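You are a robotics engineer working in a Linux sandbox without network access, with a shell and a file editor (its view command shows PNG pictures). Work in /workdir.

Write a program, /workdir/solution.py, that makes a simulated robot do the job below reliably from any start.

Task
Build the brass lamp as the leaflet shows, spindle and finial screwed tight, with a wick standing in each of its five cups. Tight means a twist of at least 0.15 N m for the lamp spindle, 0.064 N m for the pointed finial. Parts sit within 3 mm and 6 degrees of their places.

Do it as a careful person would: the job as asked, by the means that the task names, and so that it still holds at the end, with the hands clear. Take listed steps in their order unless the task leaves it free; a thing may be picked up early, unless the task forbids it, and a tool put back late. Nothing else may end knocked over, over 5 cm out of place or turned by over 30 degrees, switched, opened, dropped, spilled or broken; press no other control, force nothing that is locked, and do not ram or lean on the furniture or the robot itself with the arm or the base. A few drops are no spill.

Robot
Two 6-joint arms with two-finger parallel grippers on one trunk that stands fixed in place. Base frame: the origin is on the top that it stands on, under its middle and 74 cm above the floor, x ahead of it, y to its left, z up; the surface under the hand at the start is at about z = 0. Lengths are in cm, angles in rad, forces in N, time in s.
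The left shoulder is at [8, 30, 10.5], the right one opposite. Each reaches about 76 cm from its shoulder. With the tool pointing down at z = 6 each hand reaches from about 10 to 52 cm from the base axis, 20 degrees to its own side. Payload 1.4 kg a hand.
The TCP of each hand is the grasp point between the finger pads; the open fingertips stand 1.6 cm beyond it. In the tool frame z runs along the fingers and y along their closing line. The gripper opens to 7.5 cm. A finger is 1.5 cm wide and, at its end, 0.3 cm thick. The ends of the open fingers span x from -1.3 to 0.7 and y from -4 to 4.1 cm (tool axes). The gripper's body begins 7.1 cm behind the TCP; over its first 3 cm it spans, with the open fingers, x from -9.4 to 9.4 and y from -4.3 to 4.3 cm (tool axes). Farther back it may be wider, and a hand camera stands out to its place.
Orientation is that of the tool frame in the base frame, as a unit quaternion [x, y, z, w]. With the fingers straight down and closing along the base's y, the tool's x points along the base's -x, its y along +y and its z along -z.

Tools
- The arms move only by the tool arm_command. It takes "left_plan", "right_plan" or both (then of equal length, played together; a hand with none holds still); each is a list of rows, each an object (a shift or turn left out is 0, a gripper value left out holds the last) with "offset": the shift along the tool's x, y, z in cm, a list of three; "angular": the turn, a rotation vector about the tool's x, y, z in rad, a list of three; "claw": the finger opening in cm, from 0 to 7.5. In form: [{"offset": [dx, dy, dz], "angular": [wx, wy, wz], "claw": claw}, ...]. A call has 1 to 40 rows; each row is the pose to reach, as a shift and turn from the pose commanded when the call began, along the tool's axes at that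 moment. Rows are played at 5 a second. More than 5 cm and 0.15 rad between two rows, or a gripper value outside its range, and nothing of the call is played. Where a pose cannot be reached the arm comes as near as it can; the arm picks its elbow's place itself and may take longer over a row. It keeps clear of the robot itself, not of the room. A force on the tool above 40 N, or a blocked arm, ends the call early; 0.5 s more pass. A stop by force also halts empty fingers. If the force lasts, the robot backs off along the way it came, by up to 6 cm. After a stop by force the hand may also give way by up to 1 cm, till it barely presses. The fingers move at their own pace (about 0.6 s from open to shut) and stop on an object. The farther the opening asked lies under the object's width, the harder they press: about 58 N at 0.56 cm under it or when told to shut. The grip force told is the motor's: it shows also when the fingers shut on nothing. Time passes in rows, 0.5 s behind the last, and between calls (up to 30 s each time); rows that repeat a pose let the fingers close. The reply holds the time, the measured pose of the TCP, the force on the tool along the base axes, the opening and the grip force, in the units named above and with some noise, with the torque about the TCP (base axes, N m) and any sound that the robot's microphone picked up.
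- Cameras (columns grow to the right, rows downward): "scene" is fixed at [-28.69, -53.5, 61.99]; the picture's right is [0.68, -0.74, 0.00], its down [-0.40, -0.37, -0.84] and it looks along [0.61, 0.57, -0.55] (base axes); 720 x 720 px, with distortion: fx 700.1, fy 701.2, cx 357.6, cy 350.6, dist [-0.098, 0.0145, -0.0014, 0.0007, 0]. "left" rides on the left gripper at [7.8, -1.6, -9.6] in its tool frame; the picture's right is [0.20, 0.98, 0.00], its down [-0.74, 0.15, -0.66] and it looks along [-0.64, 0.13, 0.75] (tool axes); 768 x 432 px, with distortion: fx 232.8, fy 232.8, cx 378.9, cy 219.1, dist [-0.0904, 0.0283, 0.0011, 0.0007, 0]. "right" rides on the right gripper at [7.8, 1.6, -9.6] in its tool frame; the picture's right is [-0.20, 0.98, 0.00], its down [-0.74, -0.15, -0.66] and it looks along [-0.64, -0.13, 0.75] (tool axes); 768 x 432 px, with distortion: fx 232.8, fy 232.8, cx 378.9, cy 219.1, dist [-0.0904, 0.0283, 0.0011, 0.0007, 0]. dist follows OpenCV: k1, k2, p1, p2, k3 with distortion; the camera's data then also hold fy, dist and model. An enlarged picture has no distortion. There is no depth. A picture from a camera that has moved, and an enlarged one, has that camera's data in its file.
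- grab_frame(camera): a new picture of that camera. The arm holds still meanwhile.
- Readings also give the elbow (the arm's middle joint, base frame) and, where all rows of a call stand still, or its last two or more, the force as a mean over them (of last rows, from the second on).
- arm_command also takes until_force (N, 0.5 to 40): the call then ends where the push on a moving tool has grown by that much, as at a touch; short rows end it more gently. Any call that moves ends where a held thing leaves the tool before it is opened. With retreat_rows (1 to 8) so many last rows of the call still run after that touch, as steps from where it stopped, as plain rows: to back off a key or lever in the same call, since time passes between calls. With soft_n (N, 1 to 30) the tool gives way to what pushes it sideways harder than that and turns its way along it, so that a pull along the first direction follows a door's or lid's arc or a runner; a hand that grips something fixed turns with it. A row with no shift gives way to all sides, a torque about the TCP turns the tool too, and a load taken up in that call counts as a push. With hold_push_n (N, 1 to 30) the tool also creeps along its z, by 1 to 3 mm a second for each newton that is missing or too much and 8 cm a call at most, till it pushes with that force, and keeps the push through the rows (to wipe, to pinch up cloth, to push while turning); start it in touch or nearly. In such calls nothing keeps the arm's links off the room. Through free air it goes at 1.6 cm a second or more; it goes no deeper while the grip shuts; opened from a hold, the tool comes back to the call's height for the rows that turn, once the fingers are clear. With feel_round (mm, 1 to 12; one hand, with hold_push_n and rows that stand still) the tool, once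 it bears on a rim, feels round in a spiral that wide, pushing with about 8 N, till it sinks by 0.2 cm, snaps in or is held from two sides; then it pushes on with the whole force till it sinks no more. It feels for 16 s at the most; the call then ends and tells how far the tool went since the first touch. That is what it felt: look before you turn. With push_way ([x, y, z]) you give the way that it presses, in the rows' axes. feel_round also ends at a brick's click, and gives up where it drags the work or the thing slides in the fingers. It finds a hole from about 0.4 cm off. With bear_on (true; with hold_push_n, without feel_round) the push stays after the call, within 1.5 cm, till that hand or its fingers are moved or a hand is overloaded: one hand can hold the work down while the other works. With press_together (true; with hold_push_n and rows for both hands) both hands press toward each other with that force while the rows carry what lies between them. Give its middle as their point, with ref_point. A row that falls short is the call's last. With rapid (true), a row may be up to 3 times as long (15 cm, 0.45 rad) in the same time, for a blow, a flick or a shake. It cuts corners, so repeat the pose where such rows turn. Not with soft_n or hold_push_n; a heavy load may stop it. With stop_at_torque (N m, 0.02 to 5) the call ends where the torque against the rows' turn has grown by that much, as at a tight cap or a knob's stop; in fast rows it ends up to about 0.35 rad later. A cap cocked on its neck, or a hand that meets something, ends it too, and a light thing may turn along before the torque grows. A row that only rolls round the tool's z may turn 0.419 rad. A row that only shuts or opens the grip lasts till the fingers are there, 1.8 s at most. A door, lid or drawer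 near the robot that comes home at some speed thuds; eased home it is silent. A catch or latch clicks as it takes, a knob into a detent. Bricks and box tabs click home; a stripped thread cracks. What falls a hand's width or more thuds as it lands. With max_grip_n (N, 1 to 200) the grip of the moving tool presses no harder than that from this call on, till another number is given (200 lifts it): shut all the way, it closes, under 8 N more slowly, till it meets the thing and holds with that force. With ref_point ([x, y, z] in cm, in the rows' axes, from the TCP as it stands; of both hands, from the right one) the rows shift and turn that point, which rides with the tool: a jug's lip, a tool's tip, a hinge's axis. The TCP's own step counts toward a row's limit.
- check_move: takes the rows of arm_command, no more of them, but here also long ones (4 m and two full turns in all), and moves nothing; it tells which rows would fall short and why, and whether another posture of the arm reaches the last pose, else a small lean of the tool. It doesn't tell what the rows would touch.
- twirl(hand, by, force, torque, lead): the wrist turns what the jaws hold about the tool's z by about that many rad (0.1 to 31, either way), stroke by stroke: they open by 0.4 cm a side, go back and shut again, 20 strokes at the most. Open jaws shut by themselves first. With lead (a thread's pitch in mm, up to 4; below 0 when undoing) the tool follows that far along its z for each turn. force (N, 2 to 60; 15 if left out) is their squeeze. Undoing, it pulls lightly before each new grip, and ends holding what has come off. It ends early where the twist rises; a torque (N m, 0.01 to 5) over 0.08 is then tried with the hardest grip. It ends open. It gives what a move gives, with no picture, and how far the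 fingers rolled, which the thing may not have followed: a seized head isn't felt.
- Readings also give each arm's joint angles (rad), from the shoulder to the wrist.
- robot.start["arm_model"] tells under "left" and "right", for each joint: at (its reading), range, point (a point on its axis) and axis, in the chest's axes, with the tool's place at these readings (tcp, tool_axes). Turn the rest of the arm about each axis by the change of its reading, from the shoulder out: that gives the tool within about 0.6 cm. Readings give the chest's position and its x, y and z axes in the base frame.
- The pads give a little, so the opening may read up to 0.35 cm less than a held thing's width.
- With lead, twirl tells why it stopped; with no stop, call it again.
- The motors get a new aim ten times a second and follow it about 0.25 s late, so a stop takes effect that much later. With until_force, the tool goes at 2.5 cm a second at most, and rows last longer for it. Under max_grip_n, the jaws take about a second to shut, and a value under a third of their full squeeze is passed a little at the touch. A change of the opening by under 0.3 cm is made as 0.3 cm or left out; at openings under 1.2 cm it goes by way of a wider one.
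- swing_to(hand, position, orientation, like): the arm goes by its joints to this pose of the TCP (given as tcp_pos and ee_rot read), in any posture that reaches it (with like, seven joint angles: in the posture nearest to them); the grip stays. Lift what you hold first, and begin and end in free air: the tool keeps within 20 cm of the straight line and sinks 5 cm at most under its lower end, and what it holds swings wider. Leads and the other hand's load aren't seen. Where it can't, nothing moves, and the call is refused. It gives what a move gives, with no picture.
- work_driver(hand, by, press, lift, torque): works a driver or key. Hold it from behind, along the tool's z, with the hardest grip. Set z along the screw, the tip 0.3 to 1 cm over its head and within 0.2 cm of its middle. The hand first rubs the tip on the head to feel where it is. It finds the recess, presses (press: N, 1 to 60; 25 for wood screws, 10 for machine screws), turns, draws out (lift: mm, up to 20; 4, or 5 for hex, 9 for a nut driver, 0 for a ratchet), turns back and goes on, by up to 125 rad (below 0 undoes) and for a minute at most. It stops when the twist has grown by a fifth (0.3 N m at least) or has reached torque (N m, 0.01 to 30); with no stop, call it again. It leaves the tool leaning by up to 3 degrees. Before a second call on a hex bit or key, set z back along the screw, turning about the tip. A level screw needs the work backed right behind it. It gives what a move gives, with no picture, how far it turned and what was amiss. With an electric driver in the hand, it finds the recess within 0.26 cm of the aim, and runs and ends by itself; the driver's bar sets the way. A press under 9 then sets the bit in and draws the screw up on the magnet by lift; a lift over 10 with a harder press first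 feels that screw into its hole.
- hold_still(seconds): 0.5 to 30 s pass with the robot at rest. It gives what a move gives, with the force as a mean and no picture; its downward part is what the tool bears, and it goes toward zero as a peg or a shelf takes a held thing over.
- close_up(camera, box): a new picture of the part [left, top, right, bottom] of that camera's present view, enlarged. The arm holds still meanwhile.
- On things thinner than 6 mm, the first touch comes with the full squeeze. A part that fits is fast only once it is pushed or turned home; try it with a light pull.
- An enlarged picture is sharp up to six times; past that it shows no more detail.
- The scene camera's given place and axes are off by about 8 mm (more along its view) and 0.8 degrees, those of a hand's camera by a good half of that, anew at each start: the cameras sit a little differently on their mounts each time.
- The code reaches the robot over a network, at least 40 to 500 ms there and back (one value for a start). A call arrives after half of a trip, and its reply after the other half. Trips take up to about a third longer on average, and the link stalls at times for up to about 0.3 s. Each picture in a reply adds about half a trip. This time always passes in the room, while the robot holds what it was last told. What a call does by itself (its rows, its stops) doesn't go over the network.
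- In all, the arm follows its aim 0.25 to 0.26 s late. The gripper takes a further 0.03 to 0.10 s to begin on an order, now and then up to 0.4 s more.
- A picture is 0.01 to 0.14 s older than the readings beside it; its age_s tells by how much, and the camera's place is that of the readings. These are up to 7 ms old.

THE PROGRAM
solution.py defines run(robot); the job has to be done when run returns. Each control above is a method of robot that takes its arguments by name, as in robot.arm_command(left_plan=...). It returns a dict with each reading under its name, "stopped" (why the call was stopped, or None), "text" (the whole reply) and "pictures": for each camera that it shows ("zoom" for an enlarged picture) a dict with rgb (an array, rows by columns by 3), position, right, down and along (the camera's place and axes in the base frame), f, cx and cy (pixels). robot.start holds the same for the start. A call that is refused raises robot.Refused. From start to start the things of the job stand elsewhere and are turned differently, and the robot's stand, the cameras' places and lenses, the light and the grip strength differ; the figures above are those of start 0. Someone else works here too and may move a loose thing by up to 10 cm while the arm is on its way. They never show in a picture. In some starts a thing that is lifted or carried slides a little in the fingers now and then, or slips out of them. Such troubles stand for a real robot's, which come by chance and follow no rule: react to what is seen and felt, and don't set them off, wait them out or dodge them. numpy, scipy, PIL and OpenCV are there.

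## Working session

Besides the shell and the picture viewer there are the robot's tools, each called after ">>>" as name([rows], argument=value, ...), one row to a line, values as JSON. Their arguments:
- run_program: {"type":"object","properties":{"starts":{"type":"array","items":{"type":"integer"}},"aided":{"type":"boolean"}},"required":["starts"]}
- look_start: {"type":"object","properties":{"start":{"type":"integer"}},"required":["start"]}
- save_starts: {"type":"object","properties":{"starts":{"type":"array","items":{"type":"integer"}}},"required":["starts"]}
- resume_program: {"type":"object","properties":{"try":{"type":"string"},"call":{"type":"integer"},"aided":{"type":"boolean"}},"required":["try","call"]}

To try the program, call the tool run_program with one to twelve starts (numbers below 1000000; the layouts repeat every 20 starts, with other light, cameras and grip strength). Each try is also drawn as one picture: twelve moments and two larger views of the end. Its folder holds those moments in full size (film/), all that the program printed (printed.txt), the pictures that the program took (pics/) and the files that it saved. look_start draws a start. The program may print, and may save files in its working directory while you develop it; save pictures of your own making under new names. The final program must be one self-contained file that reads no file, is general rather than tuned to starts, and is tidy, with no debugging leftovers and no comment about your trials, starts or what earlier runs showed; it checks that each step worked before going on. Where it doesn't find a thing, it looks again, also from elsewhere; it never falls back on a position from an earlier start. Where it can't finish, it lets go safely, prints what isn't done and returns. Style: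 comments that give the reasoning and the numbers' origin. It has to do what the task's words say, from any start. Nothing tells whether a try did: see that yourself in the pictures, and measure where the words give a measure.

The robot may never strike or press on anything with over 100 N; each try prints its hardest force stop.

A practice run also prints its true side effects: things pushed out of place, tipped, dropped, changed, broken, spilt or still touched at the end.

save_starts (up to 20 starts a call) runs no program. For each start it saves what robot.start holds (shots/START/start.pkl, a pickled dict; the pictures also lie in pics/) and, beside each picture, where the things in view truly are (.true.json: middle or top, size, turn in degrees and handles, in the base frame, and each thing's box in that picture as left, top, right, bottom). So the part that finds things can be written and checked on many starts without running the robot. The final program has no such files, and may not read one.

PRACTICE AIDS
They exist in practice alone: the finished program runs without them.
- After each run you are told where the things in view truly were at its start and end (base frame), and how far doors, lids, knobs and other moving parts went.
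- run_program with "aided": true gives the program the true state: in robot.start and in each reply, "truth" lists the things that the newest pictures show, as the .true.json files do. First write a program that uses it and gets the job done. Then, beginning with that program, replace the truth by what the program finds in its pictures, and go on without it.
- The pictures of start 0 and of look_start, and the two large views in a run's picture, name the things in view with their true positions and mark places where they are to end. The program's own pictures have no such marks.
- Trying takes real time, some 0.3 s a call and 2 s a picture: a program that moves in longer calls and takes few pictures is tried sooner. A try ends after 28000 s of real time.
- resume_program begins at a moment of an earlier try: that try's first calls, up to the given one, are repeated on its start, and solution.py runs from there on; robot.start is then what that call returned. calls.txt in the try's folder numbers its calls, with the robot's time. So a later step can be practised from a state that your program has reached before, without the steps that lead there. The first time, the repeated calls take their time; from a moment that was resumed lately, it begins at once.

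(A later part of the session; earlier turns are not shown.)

View /workdir/runs/027_start110/film.png

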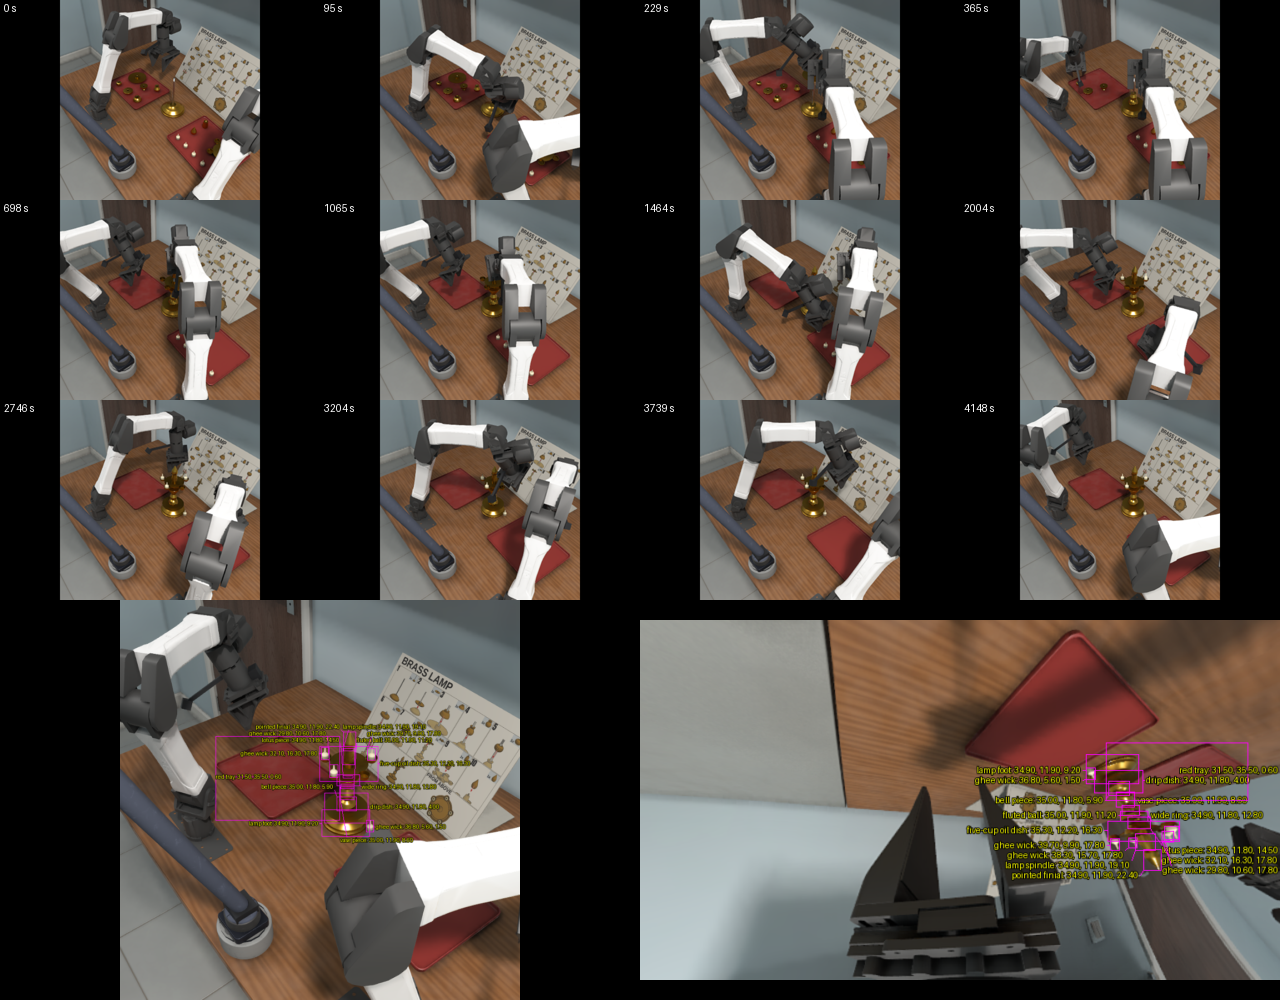

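```bash
cd /workdir; ls runs/027_start110; ls runs/027_start110/pics | wc -l; cat src/50_survey.py
```

```text
calls.txt
film
film.png
pics
printed.txt
solution.py
2398
# --------------------------------------------------------------------------- the table seen from above
CELL = 0.4
TABLE = np.stack(np.meshgrid(np.arange(4, 64, CELL), np.arange(-62, 62, CELL), indexing="ij"), -1)


def redness(logs):
    """0 to 1. The tray scores 0.3 (where it shines) to 0.7 on the RED weights, wood and greys about 0."""
    return np.clip((logs @ np.array(RED) - 0.12) / 0.16, 0, 1)


def brassiness(logs):
    """0 to 1. Green exceeds blue by 0.8 or more in brass and 0.4 in wood, but wood is redder. A
    highlight is as white as cotton, and brighter."""
    r, g, b = np.moveaxis(logs, -1, 0)
    return np.clip(np.maximum((np.maximum(g - b - 0.25, 2.0 * g - r - b) - 0.25) / 0.2, (g - 5.45) / 0.1), 0, 1)


def paleness(logs):
    """0 to 1: cotton and paper have nearly as much blue as red, the tray and the wood 0.6 or less."""
    r, _, b = np.moveaxis(logs, -1, 0)
    return np.clip((b - r + 0.5) / 0.2, 0, 1) * np.clip((b - 3.9) / 0.3, 0, 1)


def from_above(views, z, measure, quantile=0.5):
    """What the views agree that the plane at height z looks like; NaN where none shows it."""
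    points = np.c_[TABLE.reshape(-1, 2), np.full(TABLE[..., 0].size, z)]
    layers = np.full((len(views), len(points)), np.nan)
    for layer, view in zip(layers, views):
        seen = apply(inverse(view.pose), points)
        near = np.flatnonzero(np.linalg.norm(seen, axis=1) < 3.0 * (view.pose[2, 3] - z))  # no grazing looks
        near = near[view.shows(seen[near], view.blinds[:2], 0.3)]
        uv = view.pixels(flatten(seen[near])).round().astype(int)
        layer[near] = measure(np.log(view.smooth[uv[:, 1], uv[:, 0]] + 12))
    count = np.isfinite(layers).sum(0)
    layers.sort(0)
    return layers[(np.maximum(count - 1, 0) * quantile).round().astype(int), np.arange(len(points))].reshape(TABLE.shape[:2])


def best_match(chart, pattern, yaws):
    """The pose at which pattern(x, y), +1 where the chart should be 1 and -1 where 0, agrees best
    with it, and the share of the pattern that does."""
    x, y = np.meshgrid(*[np.arange(-60, 61) * CELL] * 2, indexing="ij")
    best, pose = -np.inf, None
    for yaw in yaws:
        kernel = pattern(x * np.cos(yaw) + y * np.sin(yaw), y * np.cos(yaw) - x * np.sin(yaw)).astype(float)
        score = cv2.filter2D(np.nan_to_num(2 * chart - 1), -1, kernel / np.abs(kernel).sum(), borderType=cv2.BORDER_CONSTANT)
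        if score.max() > best:
            best, pose = score.max(), frame([*TABLE.reshape(-1, 2)[score.argmax()], 0], rot(yaw * UP))
    return pose, best


def off_tray(tray, xy):
    """How far beyond a tray's edge points lie; below 0 on it."""
    return (np.abs((xy - tray.place[:2]) @ tray.pose[:2, :2]) - TRAY_HALF).max(-1)


def tray_pattern(x, y):
    beyond = np.maximum(np.abs(x) - TRAY_HALF[0], np.abs(y) - TRAY_HALF[1])
    return np.where(beyond < 0, 1, -1) * (np.abs(beyond) < 3)


def leaflet_pattern(x, y):
    """The 42 cm wide lower edge of the leaflet: wood before it, paper behind."""
    return np.sign(x) * (np.abs(x) < 1.5) * (np.abs(y) < 21)


def foot_pattern(x, y):
    r = np.hypot(x, y)
    return np.where(r < FOOT.radius, 1, -1) * (r < 1.4 * FOOT.radius)


def bare(view):
    """The view with nothing taken to be hidden."""
    plain = copy.copy(view)
    plain.blinds = []
    return plain


def trays_only(view):
    """The view with nothing in it but filled red patches, so that no edge but a tray's can be found."""
    red = cv2.morphologyEx((redness(np.log(view.smooth + 12)) > 0.5).astype(np.uint8), cv2.MORPH_OPEN, np.ones((3, 3)))
    plain = copy.copy(view)
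    plain.smooth = np.full_like(view.smooth, 100)
    for patch in cv2.findContours(red, cv2.RETR_EXTERNAL, cv2.CHAIN_APPROX_SIMPLE)[0]:
        if cv2.contourArea(patch) > 1500:
            cv2.fillConvexPoly(plain.smooth, cv2.convexHull(patch), (200, 50, 50))
    return plain


def blobs(chart):
    """Middles and radii of the round patches of a chart."""
    inside = cv2.morphologyEx((np.nan_to_num(chart) > 0.5).astype(np.uint8), cv2.MORPH_CLOSE, np.ones((2, 2)))
    depth = cv2.distanceTransform(inside, cv2.DIST_L2, 5) * CELL
    found = []
    while len(found) < 30 and depth.max() > 0.5:
        place, radius = TABLE.reshape(-1, 2)[depth.argmax()], float(depth.max())
        away = np.linalg.norm(TABLE - place, axis=2)
        found.append((TABLE[(away < radius) & (depth > 0.7 * radius)].mean(0), radius))
        depth[away < 1.25 * radius + 0.6] = 0
    return found


# --------------------------------------------------------------------------- finding the things and the arms' errors
# The first looks are taken blind, so they only draw the hand back toward its own shoulder and keep it
# well over the trays: cm ahead of the arm's base, outward and up, then heading (outward) and tilt.
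FIRST_LOOKS = np.array([(27, 0, 15, 0.0, 0.2), (28, 5, 17, -1.2, 0.3), (17, 3, 17, -0.8, 0.42),
                        (14, 0, 14, 0.0, 0.25), (19, 2, 15, 0.6, 0.22), (18, 0, 21, -0.2, 0.55)])


def ways_up(kind, fallen):
    """The turns from which to start fitting a part."""
    ways = []
    for angle in np.radians(np.unique(kind.rests)) if fallen else [0.0]:
        yaws = np.arange(0, 360, 24) if 0.1 < angle < 3.0 else np.arange(0, 72, 9) if kind is OIL_DISH else (0,)
        ways += [rot(np.radians(yaw) * UP) @ rot([0, angle, 0]) for yaw in yaws]
    return ways


def apart(thing, others):
    """Whether a thing's middle lies beside all the others, as it has to if it rests on the table."""
    def beside(other):
        _, normals, offsets = zip(*(hull(apply(other.pose, solid)[:, :2]) for solid in other.shape.solids))
        return min((n @ thing.middle[:2] - d).max() for n, d in zip(normals, offsets))
    return all(beside(other) > 0.6 for other in others if norm(other.middle[:2] - thing.middle[:2]) < 8)


def in_sight(point, views):
    """The views in which nothing of the robot hides a point."""
    return [v for v in views if v.shows(apply(inverse(v.pose), [point]), v.blinds[:2])[0]]


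def seen_well(thing, views):
    return sum(view.enlarged for view in in_sight(thing.middle, views)) >= 2


class Survey(Bench):
    def floor_at(self, xy):
        return np.array([*xy, TRAY_FLOOR if any(off_tray(tray, xy) < 0 for tray in self.trays) else 0.0])

    def refresh(self, views):
        """Gives the views the poses and blinds that follow from what is known now."""
        things = self.loose + (self.lamp() if self.foot is not None else [])
        for view in views:
            view.tool = view.arm.true_pose(view.q)
            view.pose = view.tool @ view.arm.mount()
            view.blinds = view.blinds[:2] + [(t.shape, inverse(view.pose) @ t.pose) for t in things]

    def calibrate(self, views, groups, reaches, own_fingers=True):
        """Fits the arms' errors and the places of things together, such that all outlines agree with
        all views. The things of a group move as one. The known sizes and the level table fix the
        scale and the horizon; the fingers' outlines tell the camera's mount from the wrist's errors."""
        arms = [arm for arm in (self.left, self.right) if any(view.arm is arm for view in views)]
        size = len(Arm.SPREAD)
        self.refresh(views)
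        sags = [view.arm.sag(view.q) for view in views]
        pairs = [(v, g, t) for v, view in enumerate(views) for g, group in enumerate(groups) for t in group
                 if norm(t.place - view.pose[:3, 3]) < 0.25 * view.f[0] * min(t.shape.bound, 1.2) ** 0.5
                 and len(outline(t.shape, inverse(view.pose) @ t.pose, view, 40)[0])]
        gripping = [view for view in views if own_fingers and view.gap > 2.4]
        sights = [(views[v], t.shape) for v, _, t in pairs]
        sights += [(bare(view), Shape(fingers(view.gap)[:3] + fingers(view.gap)[5:8], DARK)) for view in gripping]

        def moves(x):
            return [shifted(turned(np.eye(4), m[2] * UP, group[0].place), [m[0], m[1], 0])
                    for m, group in zip(x[size * len(arms):].reshape(-1, 3), groups)]

        def poses(x):
            errors = {arm: x[k * size:(k + 1) * size] for k, arm in enumerate(arms)}
            mounts = {arm: arm.mount(errors[arm]) for arm in arms}
            cameras = [inverse(view.arm.true_pose(view.q, errors[view.arm], sag) @ mounts[view.arm])
                       for view, sag in zip(views, sags)]
            moved = moves(x)
            return [cameras[v] @ moved[g] @ t.pose for v, g, t in pairs] + [inverse(mounts[view.arm]) for view in gripping]
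        rest = np.zeros(3 * len(groups))
        spread = np.r_[np.tile(Arm.SPREAD, len(arms)), np.tile([3.0, 3.0, 0.2], len(groups))]
        fit = Fit(sights, poses, np.zeros(len(spread)), spread, reaches,
                  x=np.r_[np.ravel([arm.errors for arm in arms]), rest], count=100)
        for k, arm in enumerate(arms):
            arm.errors = fit.x[k * size:(k + 1) * size]
        for group, move in zip(groups, moves(fit.x)):
            for thing in group:
                thing.pose = move @ thing.pose
        self.refresh(views)
        return fit

    def find_tray(self, views):
        pose, agreement = best_match(from_above(views, TRAY_RIM, redness), tray_pattern, np.radians(np.arange(-90, 90, 4)))
        if agreement < 0.25:
            raise Trouble("no tray is seen under the %s hand" % views[0].arm.side)
        tray = Thing(TRAY, pose)
        self.calibrate([trays_only(view) for view in views], [[tray]], (50, 35, 25, 15, 10, 6), own_fingers=False)
        self.refresh(views)
        self.trays.append(tray)

    def find_foot(self, views):
        chart = from_above(views, 0.6, brassiness)
        for tray in self.trays:
            chart[off_tray(tray, TABLE) < 0] = 0
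        chart[np.abs(TABLE[..., 1]) > 45] = 0  # both arms must reach it
        pose, agreement = best_match(chart, foot_pattern, [0.0])
        if agreement < 0.4:
            raise Trouble("the lamp's foot is not seen")
        self.foot = pose if self.foot is None else frame(pose[:3, 3], self.foot[:3, :3])  # the cups keep their order

    def find_leaflet(self, views):
        chart = from_above(views, 0.0, paleness)
        chart[TABLE[..., 0] < min(tray.place[0] for tray in self.trays)] = 0
        self.leaflet, agreement = best_match(chart, leaflet_pattern, np.radians(np.arange(-24, 25, 1.5)))
        if agreement < 0.4:
            raise Trouble("the leaflet is not seen")

    def fit_part(self, views, kind, place, starts, give=0.0):
        """The best pose for a part that rests near a place, turned about as one of starts says, and the
        share of its outlines that the views bear out. give: 1 if it may lean on something."""
        middle = place + kind.centre
        views = [v.trusting() for v in sorted(in_sight(middle, views), key=lambda v: norm(v.pose[:3, 3] - middle) / v.f[0])[:5]]
        cameras, best = [inverse(v.pose) for v in views], (0.0, None)
        scale = max([v.f[0] / norm(v.pose[:3, 3] - middle) for v in views] + [0]) / 10  # pixels for each mm
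        reaches = [max(int(mm * scale), 3) for mm in (8, 6, 4, 3, 2, 2)]
        spread = np.array([1, 1, 0.15 * give, 0.1 * give, 0.1 * give, 0.25]) + 1e-4
        for axes in starts if views else []:
            def pose(x):
                return kind.resting(place + x[:3], rot(x[3:]) @ axes)

            def poses(x):
                T = pose(x)
                return [C @ T for C in cameras]
            fit = Fit([(v, kind) for v in views], poses, np.zeros(6), spread, reaches, count=60)
            if fit.share > best[0] + 0.02:
                best = fit.share, pose(fit.x)
            if best[0] > 0.85:
                break
        return best

    def find_parts(self, views, kinds, fallen=False):
        """Things of the given kinds, each at the patch that fits it best: upright on the trays or,
        if they may have fallen, anywhere and any way up."""
        known = self.loose + self.lamp()[:1]
        free = np.min([off_tray(tray, TABLE) for tray in self.trays], 0) < (np.inf if fallen else 0)
        free &= (TABLE - self.leaflet[:2, 3]) @ self.leaflet[:2, 0] < -0.5
        free &= np.abs(TABLE[..., 1]) < 54  # the table ends at 57
        # The plates that the robot stands on are as pale as cotton.
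        for base in (self.left.base, self.right.base, np.zeros(3)) if fallen else ():
            free &= np.linalg.norm(TABLE - base[:2], axis=2) > 11.5
        for thing in known:
            free &= np.linalg.norm(TABLE - thing.middle[:2], axis=2) > 0.9 * min(thing.shape.radius, FOOT.radius)
        materials = (brassiness, 1.0, BRASS), (paleness, 0.9 if fallen else 1.3, COTTON)  # with the height of their middles
        spots = [(xy, radius, tint) for measure, z, tint in materials
                 for xy, radius in blobs(from_above(views, z, measure, 0.35) * free)]
        scores, things = np.zeros((len(kinds), len(spots))), {}
        for kind, (k, (xy, radius, tint)) in itertools.product(dict.fromkeys(kinds), enumerate(spots)):
            if np.allclose(kind.tint, tint) and -1.0 < min(kind.radius, 4.8) - radius < (2.2 if fallen else 1.7):
                support, pose = self.fit_part(views, kind, self.floor_at(xy), ways_up(kind, fallen), float(fallen))
                things[kind, k] = Thing(kind, pose)
                # With its turn left free a part fits more by chance, most of all in a far look.
                if support > (0.6 if fallen else 0.45) and apart(things[kind, k], known):
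                    bonus = 0.3 * (fallen and seen_well(things[kind, k], views))
                    scores[[other is kind for other in kinds], k] = support + bonus
        self.note("spots", [(xy.round(1).tolist(), round(r, 1)) for xy, r, _ in spots], scores.max(1, initial=0))
        found = []
        # A small part's outline finds edges within a big part, so the big ones have the first claim.
        for i, k in sorted(zip(*linear_sum_assignment(-scores)), key=lambda pair: (-kinds[pair[0]].radius, -scores[pair])):
            if scores[i, k] and apart(things[kinds[i], k], found):
                found.append(things[kinds[i], k])
        return found

    def adjust(self, views, reaches):
        lamp = self.lamp()
        fit = self.calibrate(views, [lamp] + [[t] for t in self.trays + self.loose], reaches)
        self.foot = lamp[0].pose
        self.refresh(views)
        return fit

    def first_looks(self, arm, looks=FIRST_LOOKS):
        views = []
        for ahead, out, z, heading, tilt in looks:
            q = arm.joints_for(frame(arm.base + [ahead, out * arm.sign, z], tool_axes(heading * arm.sign, tilt)))
            if arm.spare(q) > 0 and self.follow(arm, [arm.meant, q]):
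                views.append(self.look(arm))
        return views

    def varied_looks(self, arm, targets, earlier):
        """For each target a whole and an enlarged picture, from the pose that is most unlike all earlier ones."""
        views = []
        for points in targets:
            def wish(T):
                others = [v.tool for v in earlier + views] or [arm.home]
                return min(norm(T[:3, 3] - U[:3, 3]) / 15 + norm(T[:3, :3] - U[:3, :3]) for U in others)
            if self.attempt(self.go_to_first, arm, self.viewpoints(arm, points, (8, 26), (10, 26), wish, tilts=(0.1, 0.85))):
                views += [self.look(arm), self.look(arm, points, 2.0)]
        return views

    def find_furnishings(self):
        """Finds the trays, the foot and the leaflet, with more looks from elsewhere if need be. Gives each hand's views."""
        first = [[], []]
        for again in range(3):
            for own, arm in zip(first, (self.left, self.right)):
                own += self.first_looks(arm, FIRST_LOOKS + again * self.chance.uniform(0, 1, (6, 5)) * [1, 1, 1.5, 0.15, 0.03])
            self.trays = []
            if all(self.attempt(self.find_tray, own) for own in first) \
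                    and all(self.attempt(find, first[0] + first[1]) for find in (self.find_foot, self.find_leaflet)):
                return first
        raise Trouble("the trays, the lamp's foot and the leaflet are not all seen")

    def take_stock(self):
        self.loose = []
        arms, first = (self.left, self.right), self.find_furnishings()
        self.astray = False
        views = first[0] + first[1]
        self.adjust(views, (14, 10, 6, 4, 3))
        self.find_leaflet(views)
        self.loose = self.find_parts(views, ALL_PARTS)
        self.adjust(views, (4, 3))
        self.park(self.right)
        for arm, tray, own in zip(arms, self.trays, first):
            self.jaws(arm, 3.5)
            lamp = box_points(self.foot[:3, 3], 4.5, 0, 5)
            quarters = [box_points(apply(tray.pose, [x, y, 0]), 4.0, 0.4, 2.5) for x in (-5, 5) for y in (-7, 7)]
            views += self.varied_looks(arm, quarters + [lamp] * 4, own)
            self.attempt(self.park, arm)
        self.adjust(views, (12, 10, 8, 8, 6, 5, 4, 4))
        self.loose = []
        self.refresh(views)
        for _ in range(2):  # each round sharpens the arms' errors for the next
            if self.missing():
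                self.loose += self.find_parts(views, self.missing())
                self.adjust(views, (5, 4, 3))

    def survey(self):
        """Finds the things and the arms' errors. If the lamp is moved meanwhile, the pictures no longer
        agree and it begins anew. The bare foot is light, and there is no need to go close to it yet."""
        self.berth = 5.0
        for _ in range(4):
            try:
                self.take_stock()
                self.attempt(self.search)
                self.berth = 0.0
                return
            except LampGone:
                self.stand_back()
        raise Trouble("the lamp does not stay in one place")

    def missing(self):
        kinds = list(ALL_PARTS)
        for thing in self.loose + self.built + [arm.held for arm in (self.left, self.right) if arm.held]:
            kinds.remove(thing.shape)
        return kinds

    def arms_for(self, point):
        """Both arms, the one whose base is nearer first."""
        return sorted((self.left, self.right), key=lambda arm: norm(arm.base[:2] - point[:2]))

    def look_round(self, centre):
        """Looks at the table round a point from three sides, forgets what is gone and notes what has come.
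        Gives the places farther off where something missing seems to be."""
        views = []
        self.looks_left -= 1
        for arm in self.arms_for(centre):
            if len(views) < 4:
                self.jaws(arm, 3.5, 200)
                views += self.varied_looks(arm, [box_points(self.floor_at(centre[:2]), 5.5, 0, 2)] * 3, [])
        self.refresh(views)
        for thing in list(self.loose):
            if norm(thing.place[:2] - centre[:2]) < 14 and len(in_sight(thing.middle, views)) >= 3:
                under = self.floor_at(apply(thing.pose, thing.shape.centre)[:2])
                support, pose = self.fit_part(views, thing.shape, under, [thing.pose[:3, :3]], float(lean(thing.pose) > 1))
                self.note("round", thing.shape.name, support)
                if support < 0.45:
                    self.loose.remove(thing)
                elif norm(pose[:2, 3] - thing.place[:2]) > 0.3:
                    thing.pose = pose
        self.refresh(views)
        found = self.find_parts(views, self.missing(), True) if views and self.missing() else []
        for t in found:
            self.note("FOUND" if seen_well(t, views) else "LEAD", t.shape.name, t.middle, lean(t.pose))
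        self.shown(views, found)
        self.loose += [t for t in found if seen_well(t, views)]
        return [t.middle[:2] for t in found if t not in self.loose]

    def search(self, hint=None):
        """Looks for all that is missing, beginning at hint, or else with the trays."""
        spots = [apply(tray.pose, [x, y, 0])[:2] for x in (-6, 6) for y in (-8, 8) for tray in self.trays]
        if hint is not None:
            rings = [hint[:2] + r * flat(a)[:2] for r, count in ((0, 1), (10, 5), (22, 9))
                     for a in np.arange(count) * 2 * np.pi / count]
            spots = [xy for xy in rings if xy[0] > 8 and (xy - self.leaflet[:2, 3]) @ self.leaflet[:2, 0] < 0] + spots
        followed = []
        for xy in spots:
            if not self.missing() or self.looks_left <= 0:
                break
            self.note("search", xy, [k.name for k in self.missing()])
            leads = [lead for lead in self.look_round(xy) if all(norm(lead - old) > 3 for old in followed)]
            for lead in leads:
                if self.missing():
                    followed.append(lead)
                    self.look_round(lead)
```

```bash
cd /workdir; ls runs/027_start110/film; sed -n '1,2p' runs/027_start110/calls.txt; awk '$2>1150 && $2<2100' runs/027_start110/calls.txt | awk '{printf "%s:%d%s ", $1,$2,substr($4,1,1)} NR%24==0{print ""}' | head -32; cat dev/mont.py; cat runs/027_start110/pics/$(ls runs/027_start110/pics | grep json | sed -n 500p) | head -c 600
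```

```text
00_0s.png
01_95s.png
02_229s.png
03_365s.png
04_698s.png
05_1065s.png
06_1464s.png
07_2004s.png
08_2746s.png
09_3204s.png
10_3739s.png
11_4148s.png
1 0.1 s check_move
2 1.8 s arm_command
671:1151a 672:1153a 673:1158a 674:1160a 675:1165a 676:1167a 677:1173a 678:1174a 679:1180a 680:1181a 681:1187a 682:1188a 683:1194a 684:1195a 685:1201a 686:1202a 687:1208a 688:1210a 689:1215a 690:1216a 691:1222a 692:1223a 693:1226a 694:1231a 
695:1232a 696:1232c 697:1238a 698:1240a 699:1245a 700:1246a 701:1252a 702:1253a 703:1255a 704:1260a 705:1262a 706:1268a 707:1270a 708:1275a 709:1276a 710:1282a 711:1284a 712:1289a 713:1290a 714:1296a 715:1298a 716:1303a 717:1304a 718:1310a 
719:1312a 720:1317a 721:1318a 722:1319c 723:1324a 724:1326a 725:1332a 726:1333a 727:1338a 728:1340a 729:1346a 730:1347a 731:1353a 732:1355a 733:1360a 734:1362a 735:1367a 736:1369a 737:1371a 738:1376a 739:1377a 740:1383a 741:1385a 742:1390a 
743:1391a 744:1397a 745:1399a 746:1405a 747:1406a 748:1406c 749:1412a 750:1414a 751:1416a 752:1417a 753:1417c 754:1420a 755:1422a 756:1424a 757:1425a 758:1426a 759:1428a 760:1429a 761:1431a 762:1432a 763:1434a 764:1435a 765:1436a 766:1439a 
767:1439c 768:1439c 769:1443a 770:1443g 771:1443c 772:1446a 773:1448a 774:1448g 775:1449c 776:1453a 777:1453c 778:1453g 779:1453g 780:1453c 781:1457a 782:1457c 783:1459a 784:1461a 785:1463a 786:1464c 787:1464g 788:1465c 789:1469a 790:1470c 
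791:1472a 792:1472c 793:1473c 794:1477a 795:1478a 796:1480a 797:1480c 798:1480c 799:1482a 800:1483a 801:1484c 802:1484c 803:1486a 804:1486c 805:1487c 806:1488a 807:1491a 808:1491c 809:1491c 810:1495a 811:1495g 812:1496c 813:1497a 814:1498a 
815:1499g 816:1500c 817:1504a 818:1504c 819:1504g 820:1505g 821:1505c 822:1508a 823:1508c 824:1510a 825:1512a 826:1513a 827:1516a 828:1518a 829:1519c 830:1519g 831:1520c 832:1523a 833:1524c 834:1525a 835:1526c 836:1526c 837:1530a 838:1532a 
839:1533a 840:1533c 841:1533c 842:1535a 843:1537a 844:1537c 845:1537c 846:1540a 847:1541a 848:1541c 849:1542c 850:1543a 851:1546a 852:1546c 853:1546c 854:1550a 855:1550g 856:1550c 857:1554a 858:1555a 859:1555g 860:1555c 861:1559a 862:1559c 
863:1559g 864:1560g 865:1560c 866:1563a 867:1563c 868:1565a 869:1566a 870:1568a 871:1570a 872:1573a 873:1573c 874:1573g 875:1574c 876:1578a 877:1578c 878:1581a 879:1581c 880:1581c 881:1586a 882:1587a 883:1588a 884:1589c 885:1589c 886:1591a 
887:1592a 888:1592c 889:1592c 890:1595a 891:1596a 892:1596c 893:1597c 894:1598a 895:1601a 896:1601c 897:1602c 898:1604a 899:1604g 900:1605c 901:1607a 902:1608c 903:1609a 904:1609g 905:1611c 906:1614a 907:1614c 908:1616a 909:1616g 910:1617c 
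911:1621a 912:1622g 913:1622c 914:1622g 915:1623c 916:1628a 917:1628g 918:1628c 919:1629g 920:1630c 921:1637a 922:1637g 923:1637c 924:1646a 925:1647g 926:1647c 927:1651a 928:1651g 929:1652c 930:1652g 931:1653c 932:1659a 933:1659g 934:1659c 
935:1660g 936:1660c 937:1664a 938:1664g 939:1664c 940:1670a 941:1671g 942:1672c 943:1679a 944:1679g 945:1679c 946:1680g 947:1681c 948:1685a 949:1685g 950:1686c 951:1686g 952:1687c 953:1692a 954:1692g 955:1692c 956:1697a 957:1697g 958:1698c 
959:1704a 960:1705g 961:1705c 962:1705g 963:1706c 964:1712a 965:1712g 966:1712c 967:1713g 968:1714c 969:1718a 970:1718g 971:1718c 972:1727a 973:1727g 974:1727c 975:1731a 976:1731g 977:1732c 978:1732g 979:1733c 980:1737a 981:1738g 982:1738c 
983:1738g 984:1739c 985:1743a 986:1743g 987:1743c 988:1749a 989:1749g 990:1750c 991:1755a 992:1755g 993:1755c 994:1756g 995:1756c 996:1763a 997:1763g 998:1763c 999:1763g 1000:1764c 1001:1768a 1002:1768g 1003:1768c 1004:1771a 1005:1772g 1006:1772c 
1007:1775a 1008:1776g 1009:1776c 1010:1776g 1011:1777c 1012:1783a 1013:1783g 1014:1783c 1015:1784g 1016:1785c 1017:1789a 1018:1789g 1019:1790c 1020:1796a 1021:1796g 1022:1797c 1023:1802a 1024:1802g 1025:1802c 1026:1802g 1027:1803c 1028:1807a 1029:1807g 1030:1808c 
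1031:1808g 1032:1809c 1033:1814a 1034:1814g 1035:1814c 1036:1822a 1037:1822g 1038:1822c 1039:1827a 1040:1827g 1041:1827c 1042:1827g 1043:1828c 1044:1835a 1045:1835g 1046:1835c 1047:1835g 1048:1836c 1049:1839a 1050:1839g 1051:1840c 1052:1843a 1053:1843g 1054:1844c 
1055:1849a 1056:1849g 1057:1849c 1058:1850g 1059:1850c 1060:1856a 1061:1858a 1062:1858g 1063:1859c 1064:1859g 1065:1859c 1066:1863a 1067:1864g 1068:1864c 1069:1868a 1070:1868g 1071:1869c 1072:1872a 1073:1872g 1074:1872c 1075:1873g 1076:1873c 1077:1879a 1078:1879g 
1079:1879c 1080:1879g 1081:1880c 1082:1883a 1083:1883g 1084:1883c 1085:1886a 1086:1887g 1087:1887c 1088:1892a 1089:1893g 1090:1893c 1091:1893g 1092:1894c 1093:1900a 1094:1900g 1095:1900c 1096:1900g 1097:1901c 1098:1906a 1099:1906g 1100:1906c 1101:1908a 1102:1909g 
1103:1909c 1104:1913a 1105:1913g 1106:1913c 1107:1914g 1108:1915c 1109:1920a 1110:1920g 1111:1920c 1112:1920g 1113:1921c 1114:1928a 1115:1928g 1116:1928c 1117:1936a 1118:1937g 1119:1938c 1120:1942a 1121:1943g 1122:1943c 1123:1943g 1124:1944c 1125:1950a 1126:1950g 
1127:1950c 1128:1951g 1129:1951c 1130:1957a 1131:1957g 1132:1957c 1133:1961a 1134:1961g 1135:1962c 1136:1968a 1137:1969g 1138:1969c 1139:1969g 1140:1970c 1141:1976a 1142:1976g 1143:1977c 1144:1977g 1145:1977c 1146:1981a 1147:1982g 1148:1982c 1149:1998a 1150:1999g 
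1151:1999c 1152:2004a 1153:2004g 1154:2004c 1155:2004g 1156:2005c 1157:2010a 1158:2010g 1159:2011c 1160:2011g 1161:2011c 1162:2015a 1163:2015g 1164:2015c 1165:2018a 1166:2019g 1167:2019c 1168:2022a 1169:2022g 1170:2023c 1171:2023g 1172:2023c 1173:2030a 1174:2030g 
1175:2030c 1176:2031g 1177:2031c 1178:2035a 1179:2036g 1180:2036c 1181:2040a 1182:2040g 1183:2041c 1184:2047a 1185:2047g 1186:2048c 1187:2048g 1188:2049c 1189:2052a 1190:2052g 1191:2053c 1192:2053g 1193:2054c 1194:2056a 1195:2057g 1196:2057c 1197:2069a 1198:2069g 
1199:2070c 1200:2072a 1201:2073g 1202:2073c 1203:2073g 1204:2074c 1205:2078a 1206:2079g 1207:2079c 1208:2079g 1209:2080c 1210:2084a 1211:2085g 1212:2085c 1213:2095a 1214:2096g 1215:2096c import sys,cv2,numpy as np
def mont(ims,cols,w=None,out='/tmp/m.png'):
    ims=[cv2.imread(i) if isinstance(i,str) else i for i in ims]
    if w: ims=[cv2.resize(i,(w,int(i.shape[0]*w/i.shape[1])),interpolation=cv2.INTER_AREA) for i in ims]
    H=max(i.shape[0] for i in ims); W=max(i.shape[1] for i in ims)
    rows=(len(ims)+cols-1)//cols; M=np.zeros((rows*H,cols*W,3),np.uint8)
    for k,i in enumerate(ims): M[k//cols*H:k//cols*H+i.shape[0],k%cols*W:k%cols*W+i.shape[1]]=i
    cv2.imwrite(out,M)
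if __name__=='__main__': mont(sys.argv[3:],int(sys.argv[1]),int(sys.argv[2]))
{"position": [38.32, -21.98, 20.37], "right": [-0.8523, 0.5209, 0.0473], "down": [0.345, 0.4918, 0.7994], "along": [0.3932, 0.6976, -0.5989], "f": 232.8, "cx": 378.9, "cy": 219.1, "fy": 232.8, "dist": [-0.0904, 0.0283, 0.0011, 0.0007, 0], "model": "radial", "age_s": 0.079}
```

```bash
cd /workdir; cat src/25_room.py src/40_bench.py; sed -n 120,175p src/30_motion.py
```

```text
# --------------------------------------------------------------------------- keeping clear
SPARE = 0.05  # rad that a joint keeps from its end, so that corrections have room
LEVERS = np.array([45.0, 45.0, 40.0, 28.0, 20.0, 12.0])  # cm that the hand moves for a rad of each joint


def hand_balls(arm, gap):
    """Balls (x, y, z, radius) in tool axes that cover the fingers, the body and the camera."""
    balls = []
    for z in (1.55, 0.9, 0.2, -0.5, -1.2, -2.0, -3.0, -4.0, -5.0, -6.0, -7.0):
        x0, x1, inner, outer = (np.interp(-z, -FINGER[:, 0], FINGER[:, k]) for k in range(1, 5))
        for w in np.linspace(0, 1, int((x1 - x0) / 1.1) + 2):
            for y in (inner, outer * w + min(outer, inner + 0.8) * (1 - w)):
                balls += [(x0 + w * (x1 - x0), side * (gap / 2 + y), z, 0.0) for side in (-1, 1)]
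    half = max(4.3, gap / 2 + 3.5)
    balls += [(x, y, -7.4, 1.0) for x in np.linspace(-8.4, -0.3, 8) for y in np.linspace(1 - half, half - 1, 9)]
    balls += [(-4.4, 0, -11.5, 4.2), (-4.4, 0, -15.0, 3.6)]
    lens = arm.told_mount[:3, 3] - 1.2 * arm.told_mount[:3, 2]
    balls += [(*lens, 2.1), (9.0, lens[1], -7.5, 0.5)] + [(x, lens[1], -11.0, 1.2) for x in (1.0, 3.0, 5.0)]
    return np.array(balls)


def link_balls(arm, q):
    """Balls along the upper arm (the first five, from the shoulder on), the forearm and the wrist."""
    p = arm.chain(q + arm.errors[:6])[2] + arm.errors[12:15]
    w = np.linspace(0, 1, 5)[:, None]
    return np.c_[np.vstack([p[1] + w * (p[2] - p[1]), p[2] + w * (p[3] - p[2]), p[4]]), [5.2] + [4.0] * 10]


def arm_solids(arm):
    """Rough solids round an arm's base, upper arm and forearm."""
    p, cube = link_balls(arm, arm.q)[[0, 4, 9], :3], 3.0 * np.array(list(itertools.product((-1, 1), repeat=3)))
    return lathe([(4.5, 0), (4.5, 13)], 12, arm.base) + [np.vstack([a + cube, b + cube]) for a, b in zip(p, p[1:])]


def moved_balls(T, balls):
    return np.c_[apply(T, balls[:, :3]), balls[:, 3]]


def ball_gap(a, b):
    return float((cdist(a[:, :3], b[:, :3]) - a[:, 3:] - b[:, 3]).min())


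class Space:
    """The room as one arm has to reckon with it: upright cylinders round the solids of things, the
    trays, the table, the leaflet (posed at the middle of its lower edge, 42 cm wide and leaning back
    by 20 degrees) and the other arm."""

    def __init__(self, arm, other, low, tall, trays, leaflet, gap, load=None):
        self.arm, self.trays, self.leaflet, self.floor = arm, trays, leaflet, 0.0
        self.hand = hand_balls(arm, gap)
        if load is not None:
            self.hand = np.vstack([self.hand, np.c_[load[::3], np.zeros(len(load[::3]))]])
        self.other = np.vstack([link_balls(other, other.q), moved_balls(other.pose, hand_balls(other, other.gap)[::2])])
        # The arms' bases, and the trunk's post between them.
        columns = [(*a.base[:2], 4.5, 0.0, 13.0) for a in (arm, other)] + [(0.0, 0.0, 7.0, 0.0, 20.0)]
        for thing in low + tall:
            for solid in thing.shape.solids:
                p = apply(thing.pose, solid)
                middle = (p.min(0) + p.max(0))[:2] / 2
                columns.append((*middle, np.linalg.norm(p[:, :2] - middle, axis=1).max(), p[:, 2].min(), p[:, 2].max()))
        self.columns = np.array(columns)
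        self.tall = np.arange(len(columns), 0, -1) <= sum(len(thing.shape.solids) for thing in tall)

    def widened(self, berth, floor=0.0):
        """The same room with the tall things thicker by berth, and with the table raised to floor."""
        space = copy.copy(self)
        space.columns = self.columns + np.outer(self.tall, [0, 0, berth, -min(berth, 0.7), min(berth, 0.7)])
        space.floor = floor
        return space

    def clearance(self, T, q):
        """The least distance from the arm, with its tool at T, to anything."""
        hand, links = moved_balls(T, self.hand), link_balls(self.arm, q)
        balls = np.vstack([hand, links[5:]])
        z, c = balls[:, 2], self.columns
        beside = cdist(balls[:, :2], c[:, :2]) - c[:, 2]
        over = np.maximum(c[:, 3] - z[:, None], z[:, None] - c[:, 4])
        away = np.where((beside > 0) & (over > 0), np.hypot(beside, over), np.maximum(beside, over)).min(1)
        local = apply(inverse(self.leaflet), balls[:, :3])
        off_leaflet = np.maximum(0.34 * z - 0.94 * local[:, 0], np.abs(local[:, 1]) - 21.0) - 0.5
        away = np.minimum(np.minimum(away, z - self.floor), off_leaflet)
        for tray in self.trays:
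            local = apply(inverse(tray.pose), balls[:, :3])
            outside = (np.abs(local[:, :2]) - TRAY_HALF).max(1)
            away = np.minimum(away, np.hypot(np.maximum(outside, 0), z - TRAY_FLOOR))
            away = np.minimum(away, np.hypot(np.maximum(np.abs(outside + 0.4) - 0.4, 0), np.maximum(z - TRAY_RIM, 0)))
        return min(float((away - balls[:, 3]).min()), ball_gap(balls, self.other) - 2.0, ball_gap(hand, links[:5]))

    def least(self, poses, hopeless=-np.inf):
        """The least clearance over tool poses, or the first under hopeless; -1 if the arm cannot take one of them."""
        least, near = np.inf, None
        for T in poses:
            near = self.arm.joints_for(T, near)
            if self.arm.spare(near) < SPARE:
                return -1.0
            least = min(least, self.clearance(T, near))
            if least < hopeless:
                break
        return least

    def routes(self, start, goal, chance, margin=2.0):
        """Free ways between two sets of joint angles, the plainest first. Going by the joints keeps
        them within their ranges, which a straight line of the tool does not."""
        arm = self.arm
        ends = [arm.true_pose(q) for q in (start, goal)]
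        tight = [min(0.8 * self.clearance(T, q), self.clearance(T, q) - 0.1) for T, q in zip(ends, (start, goal))]

        def length(*way):
            return np.linalg.norm(np.diff(way, axis=0) * LEVERS, axis=1).sum()

        def clear(q):
            """Near an end that is itself close to something, less than the margin has to do."""
            T = arm.true_pose(q, sag=0.0)
            near_ends = [t + 0.2 * norm(T[:3, 3] - E[:3, 3]) - 0.3 for t, E in zip(tight, ends)]
            return self.clearance(T, q) >= min(margin, *near_ends)

        def steps(a, b):
            return list(np.linspace(a, b, int(np.abs((b - a) * LEVERS).sum() / 1.5) + 3)[1:])

        def free(a, b):
            along = steps(a, b)
            return all(clear(q) for first in range(7) for q in along[first::7])

        def over(E, spread):
            """A posture somewhere above a pose, turned toward the arm's own direction."""
            p = E[:3, 3] + spread * np.r_[chance.normal(0, 5, 2), chance.uniform(2, 22)]
            heading = heading_of(E) + chance.uniform(0, 1) * min(spread, 1) * wrap(arm.bearing(p) - heading_of(E))
            tilt = tilt_of(E) + chance.normal(0, 0.15 * spread)
            q = arm.joints_for(frame([p[0], p[1], min(p[2], 34.0)], tool_axes(heading, tilt)))
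            return None if q is None else np.clip(q, arm.range[:, 0] + 2 * SPARE, arm.range[:, 1] - 2 * SPARE)

        def shortened(way):
            if len(way) < 3:
                return way
            return way[:1] + shortened(way[next((k for k in range(len(way) - 1, 1, -1) if free(way[0], way[k])), 1):])

        if free(start, goal):
            yield [start, goal]
        firsts, lasts = ([q for q in (over(E, chance.uniform(0.3, 1)) for _ in range(16)) if q is not None] for E in ends)
        firsts, lasts = [q for q in firsts if free(start, q)], [q for q in lasts if free(q, goal)]
        ways = [([start, a, goal], (a, goal)) for a in firsts] + [([start, b, goal], (start, b)) for b in lasts]
        ways += [([start, a, b, goal], (a, b)) for a in firsts for b in lasts]
        for way, untested in sorted(ways, key=lambda way: length(*way[0]))[:60]:
            if free(*untested):
                yield way
        # Last, two trees of free ways grow from the ends toward random postures till they meet.
        trees = [[start]] + [[start, a] for a in firsts], [[goal]] + [[goal, b] for b in lasts]
        for turn in range(300):
            aim, tips = over(ends[turn % 2], chance.uniform(0.2, 2.5)), []
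            for tree in () if aim is None else trees[::1 if turn % 4 < 2 else -1]:
                way = min(tree, key=lambda way: length(way[-1], aim))
                reached = list(itertools.takewhile(clear, steps(way[-1], aim)))
                if len(reached) < 3:
                    break
                met, aim = norm(reached[-1] - aim) < 1e-9, reached[-1]
                tree.append(way + [aim])
                tips.append(tree[-1])
                if met and len(tips) == 2:
                    out, back = tips if tips[0][0] is start else tips[::-1]
                    yield shortened(out + back[-2::-1])
# --------------------------------------------------------------------------- what stands where, and ways round it
def box_points(place, radius, low, high):
    return np.array([[x, y, z] for x in (-radius, radius) for y in (-radius, radius) for z in (low, high)]) + place


def flat(heading):
    return np.array([np.cos(heading), np.sin(heading), 0.0])


class Bench(Body):
    """Keeps what is known of the room, and takes the arms through it."""

    def __init__(self, robot):
        super().__init__(robot)
        self.trays, self.loose, self.built = [], [], []  # built: what is on the lamp, posed in the foot's frame
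        self.foot, self.leaflet, self.worker = None, None, None
        self.astray = False  # the lamp has been moved, and is not found again yet
        self.berth = 0.0  # cm that ways and viewpoints keep off the lamp, beyond their usual margin
        self.looks_left = 90  # looks round the table, enough to go over all of it twice
        self.chance = np.random.default_rng(0)
        self.whim = 0.0  # rad by which the favoured heading is changed, so that a second go differs from the first
        for arm in (self.left, self.right):
            arm.held = None  # a Thing posed in the tool's frame
            arm.watching = False
            arm.skew = np.zeros(3)  # by how much the other arm's measure of the room last differed from this one's
            arm.rest = frame(arm.base + [20, 8 * arm.sign, 18], tool_axes(-0.6 * arm.sign, 0.45))  # it sees the lamp from there

    def lamp(self):
        """The foot, the bare part of the rod, and what has been put on them."""
        parts = [Thing(t.shape, self.foot @ t.pose) for t in self.built]
        return [Thing(FOOT, self.foot), Thing(rod(self.seat()), self.foot)] + parts

    def seat(self):
        """The height at which the next part comes to rest on the lamp."""
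        return FOOT.height + sum(t.shape.rise for t in self.built if t.shape is not WICK)

    def space(self, arm, gap=None, without=None, loaded=True):
        foot, *tall = self.lamp()
        load = arm.held.points if loaded and arm.held else None
        return Space(arm, self.other(arm), [t for t in self.loose if t is not without] + [foot], tall,
                     self.trays, self.leaflet, arm.gap if gap is None else gap, load)

    def free_air(self, arm):
        """The room for ways and viewpoints. With their margins they stay over the tallest loose part,
        wherever it may have been put. Things are moved by 10 cm at the most."""
        return self.space(arm).widened(10.0 if self.astray else self.berth, 2.8)

    def lamp_gone(self):
        self.astray = True
        return LampGone("the lamp is not where it was")

    def check_lamp(self):
        """Makes sure that the lamp has not been moved, with the camera that sees more of it."""
        lamp = self.lamp()
        brass = [t for t in lamp if t.shape.tint is not None and t.shape is not WICK]
        things = self.loose + lamp + [Thing(a.held.shape, a.pose @ a.held.pose) for a in (self.left, self.right) if a.held]

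        def among_things(view):
            view.blinds += [(t.shape, inverse(view.pose) @ t.pose) for t in things]
            return view

        def shown(arm):
            view = among_things(self.view(arm, self.robot.start["pictures"][arm.side]))
            return sum(len(outline(t.shape, inverse(view.pose) @ t.pose, view, 60)[0]) for t in brass)
        counts = {} if self.astray else {arm: shown(arm) for arm in (self.left, self.right)}
        arms = sorted((arm for arm in counts if counts[arm] >= 25), key=counts.get, reverse=True)
        for arm in arms:
            view = among_things(self.look(arm))
            for reaches, enough in (((6, 4, 3), 0.3), ((12, 8, 6, 4, 3), 0.45)):  # a wider search finds more by chance
                fit = Fit([(view, t.shape) for t in brass], lambda x: [inverse(view.pose) @ shifted(t.pose, x) for t in brass],
                          np.zeros(3), [0.5] * 3, reaches, count=60)
                self.note("there", arm.side, counts[arm], fit.share, fit.x)
                if fit.share > enough and norm(fit.x) < 1.5:
                    return
        if arms:
            raise self.lamp_gone()

    def travel(self, arm, goal, first_call=True):
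        """Takes a hand to a pose by a free way. If there is none, an idle other arm makes room."""
        end, other = self.postures(arm, [goal], arm.joints_for(goal))[0], self.other(arm)
        arm.watching = False
        self.check_lamp()
        for way in itertools.islice(self.free_air(arm).routes(arm.meant, end, self.chance), 10):
            if self.follow(arm, way):
                return
        if first_call and not other.held and norm(other.goal[:3, 3] - other.rest[:3, 3]) > 0.5:
            self.travel(other, other.rest, False)
            return self.travel(arm, goal, False)
        raise Trouble("the %s arm finds no way to %s" % (arm.side, goal[:3, 3].round(1)))

    def park(self, arm):
        if norm(arm.goal[:3, 3] - arm.rest[:3, 3]) > 0.5:
            self.travel(arm, arm.rest)

    def stand_back(self):
        """Parks both arms while the lamp is astray. A hand that is near it first goes up, by a turn of
        the shoulder alone: nothing can have been put over it."""
        for arm in (self.left, self.right):
            space, q = self.free_air(arm), arm.meant.copy()
            while space.clearance(arm.true_pose(q), q) < 2.0 and arm.true_pose(q)[2, 3] < 32 and q[1] > arm.range[1, 0] + 0.2:
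                q[1] -= 0.05
            if q[1] != arm.meant[1]:
                self.follow(arm, [arm.meant, q])
        for arm in (self.left, self.right):
            self.park(arm)

    def viewpoints(self, arm, points, distances, heights, wish, keep_from=None, tilts=(0.35, 1.2)):
        """Free poses, best first by wish(pose), from which the camera sees the points past
        its own fingers. keep_from: balls that the arm is to leave room for."""
        chance, middle, mount, space = self.chance, points.mean(0), arm.mount(), self.free_air(arm)
        lens = View(self.robot.start["pictures"][arm.side], None)
        blinds = [hull(flatten(apply(inverse(mount), solid)))[1:] for solid in gripper(arm.gap, 0.3).solids]
        found = []
        for _ in range(1500):
            way = arm.bearing(middle) + chance.uniform(-1.4, 1.4)
            eye = middle * [1, 1, 0] - chance.uniform(*distances) * flat(way) + chance.uniform(*heights) * UP
            axes = tool_axes(way + chance.uniform(-0.9, 0.9), chance.uniform(*tilts))
            T = frame(eye - axes @ mount[:3, 3], axes)
            seen = apply(inverse(T @ mount), points)
            xy = flatten(seen)
            if seen[:, 2].min() > 5 and np.abs(xy).max() < 1.4 and lens.holds(lens.pixels(xy), 12).all() \
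                    and all((xy @ a.T - b).max(1).min() > 0 for a, b in blinds):
                found.append((wish(T), T))
        for _, T in sorted(found, key=lambda pair: -pair[0]):
            q = arm.joints_for(T)
            # Nothing is known of the table far out to the arm's side, and the other side is the other arm's.
            off_limits = arm.sign * arm.bearing(T[:3, 3]) > 1.1 or arm.sign * T[1, 3] < -8
            if off_limits or arm.spare(q) < 2 * SPARE or space.clearance(T, q) < 2.5:
                continue
            if keep_from is None or ball_gap(np.vstack([moved_balls(T, space.hand), link_balls(arm, q)]), keep_from) > 5.0:
                yield T

    def go_to_first(self, arm, poses):
        for T, _ in zip(poses, range(8)):
            try:
                return self.travel(arm, T)
            except Stopped:
                raise
            except Trouble:
                continue
        raise Trouble("the %s arm finds no place to look from" % arm.side)
            arm.aim, told = told[len(rows) - 1], told[len(rows):]
        arm.meant = last

    def move(self, arm, *poses, speed=10.0, **options):
        """Straight lines of the tool."""
        self.play(arm, self.postures(arm, spaced([arm.goal] + list(poses), speed)), **options)

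    def withdraw(self, arm, *shifts):
        """Shifts the hand along a line of points, as far as its joints go."""
        postures, q = [], arm.q
        for T in spaced([arm.goal] + [shifted(arm.goal, shift) for shift in shifts], 5.0):
            q = arm.joints_for(T, q)
            if arm.spare(q) < 0.01:
                break
            postures.append(q)
        if postures:
            self.play(arm, postures)

    def follow(self, arm, way):
        """Straight lines of the joints. False, with nothing moved, if the robot is in its own way."""
        fine = np.vstack([np.linspace(a, b, 12, endpoint=False) for a, b in zip(way, way[1:])] + [way[-1]])
        postures = [fine[k] + w * (fine[k + 1] - fine[k]) for k, w in paced([arm.chain(q)[0] for q in fine], 20.0)]
        if not self.in_reach(arm, postures):
            return False
        self.play(arm, postures)
        return True

    def correct(self, arm, target, **options):
        """Goes to a pose, making up for what the joints have fallen short so far. For free air only."""
        arm.bias, arm.meant = np.clip(arm.bias + arm.meant - arm.q, -0.08, 0.08), arm.q
        self.move(arm, target, speed=4.0, **options)

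    def steer(self, arm, point, places, make_up=0.0):
        """Takes a point that rides with the tool through places nearby, a row each, by the three big joints
        alone: they repeat to half a millimetre, whereas the wrist's friction is worth two or three.
        make_up: the share of the present miss that is taken to last, and is added to the commands."""
        T, axes, pivots = arm.chain(arm.meant)
        rates, now = np.cross(axes[:3], apply(T, point) - pivots[:3]).T, apply(arm.goal, point)

        def turns(shift):
            return np.r_[np.linalg.solve(rates, shift), 0, 0, 0]
        arm.bias = arm.bias + make_up * turns(now - apply(arm.pose, point))
        self.play(arm, [arm.meant + turns(place - now) for place in places])

    def trim(self, arm, point, place, within=0.08):
        """Steers a point to a place through free air. Each move lands half a millimetre off by chance,
        so the second miss is trusted less than the first."""
        for make_up in (0.8, 0.5):
            if norm(apply(arm.pose, point) - place) > within:
                self.steer(arm, point, line(apply(arm.goal, point), place), make_up)

    def jaws(self, arm, opening, force=None):
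        options = {} if force is None else {"max_grip_n": force}
        return self.call("arm_command", **{arm.side + "_plan": [{"claw": float(opening)}] * 2}, **options)

    def look(self, arm, points=None, margin=0.5):
```

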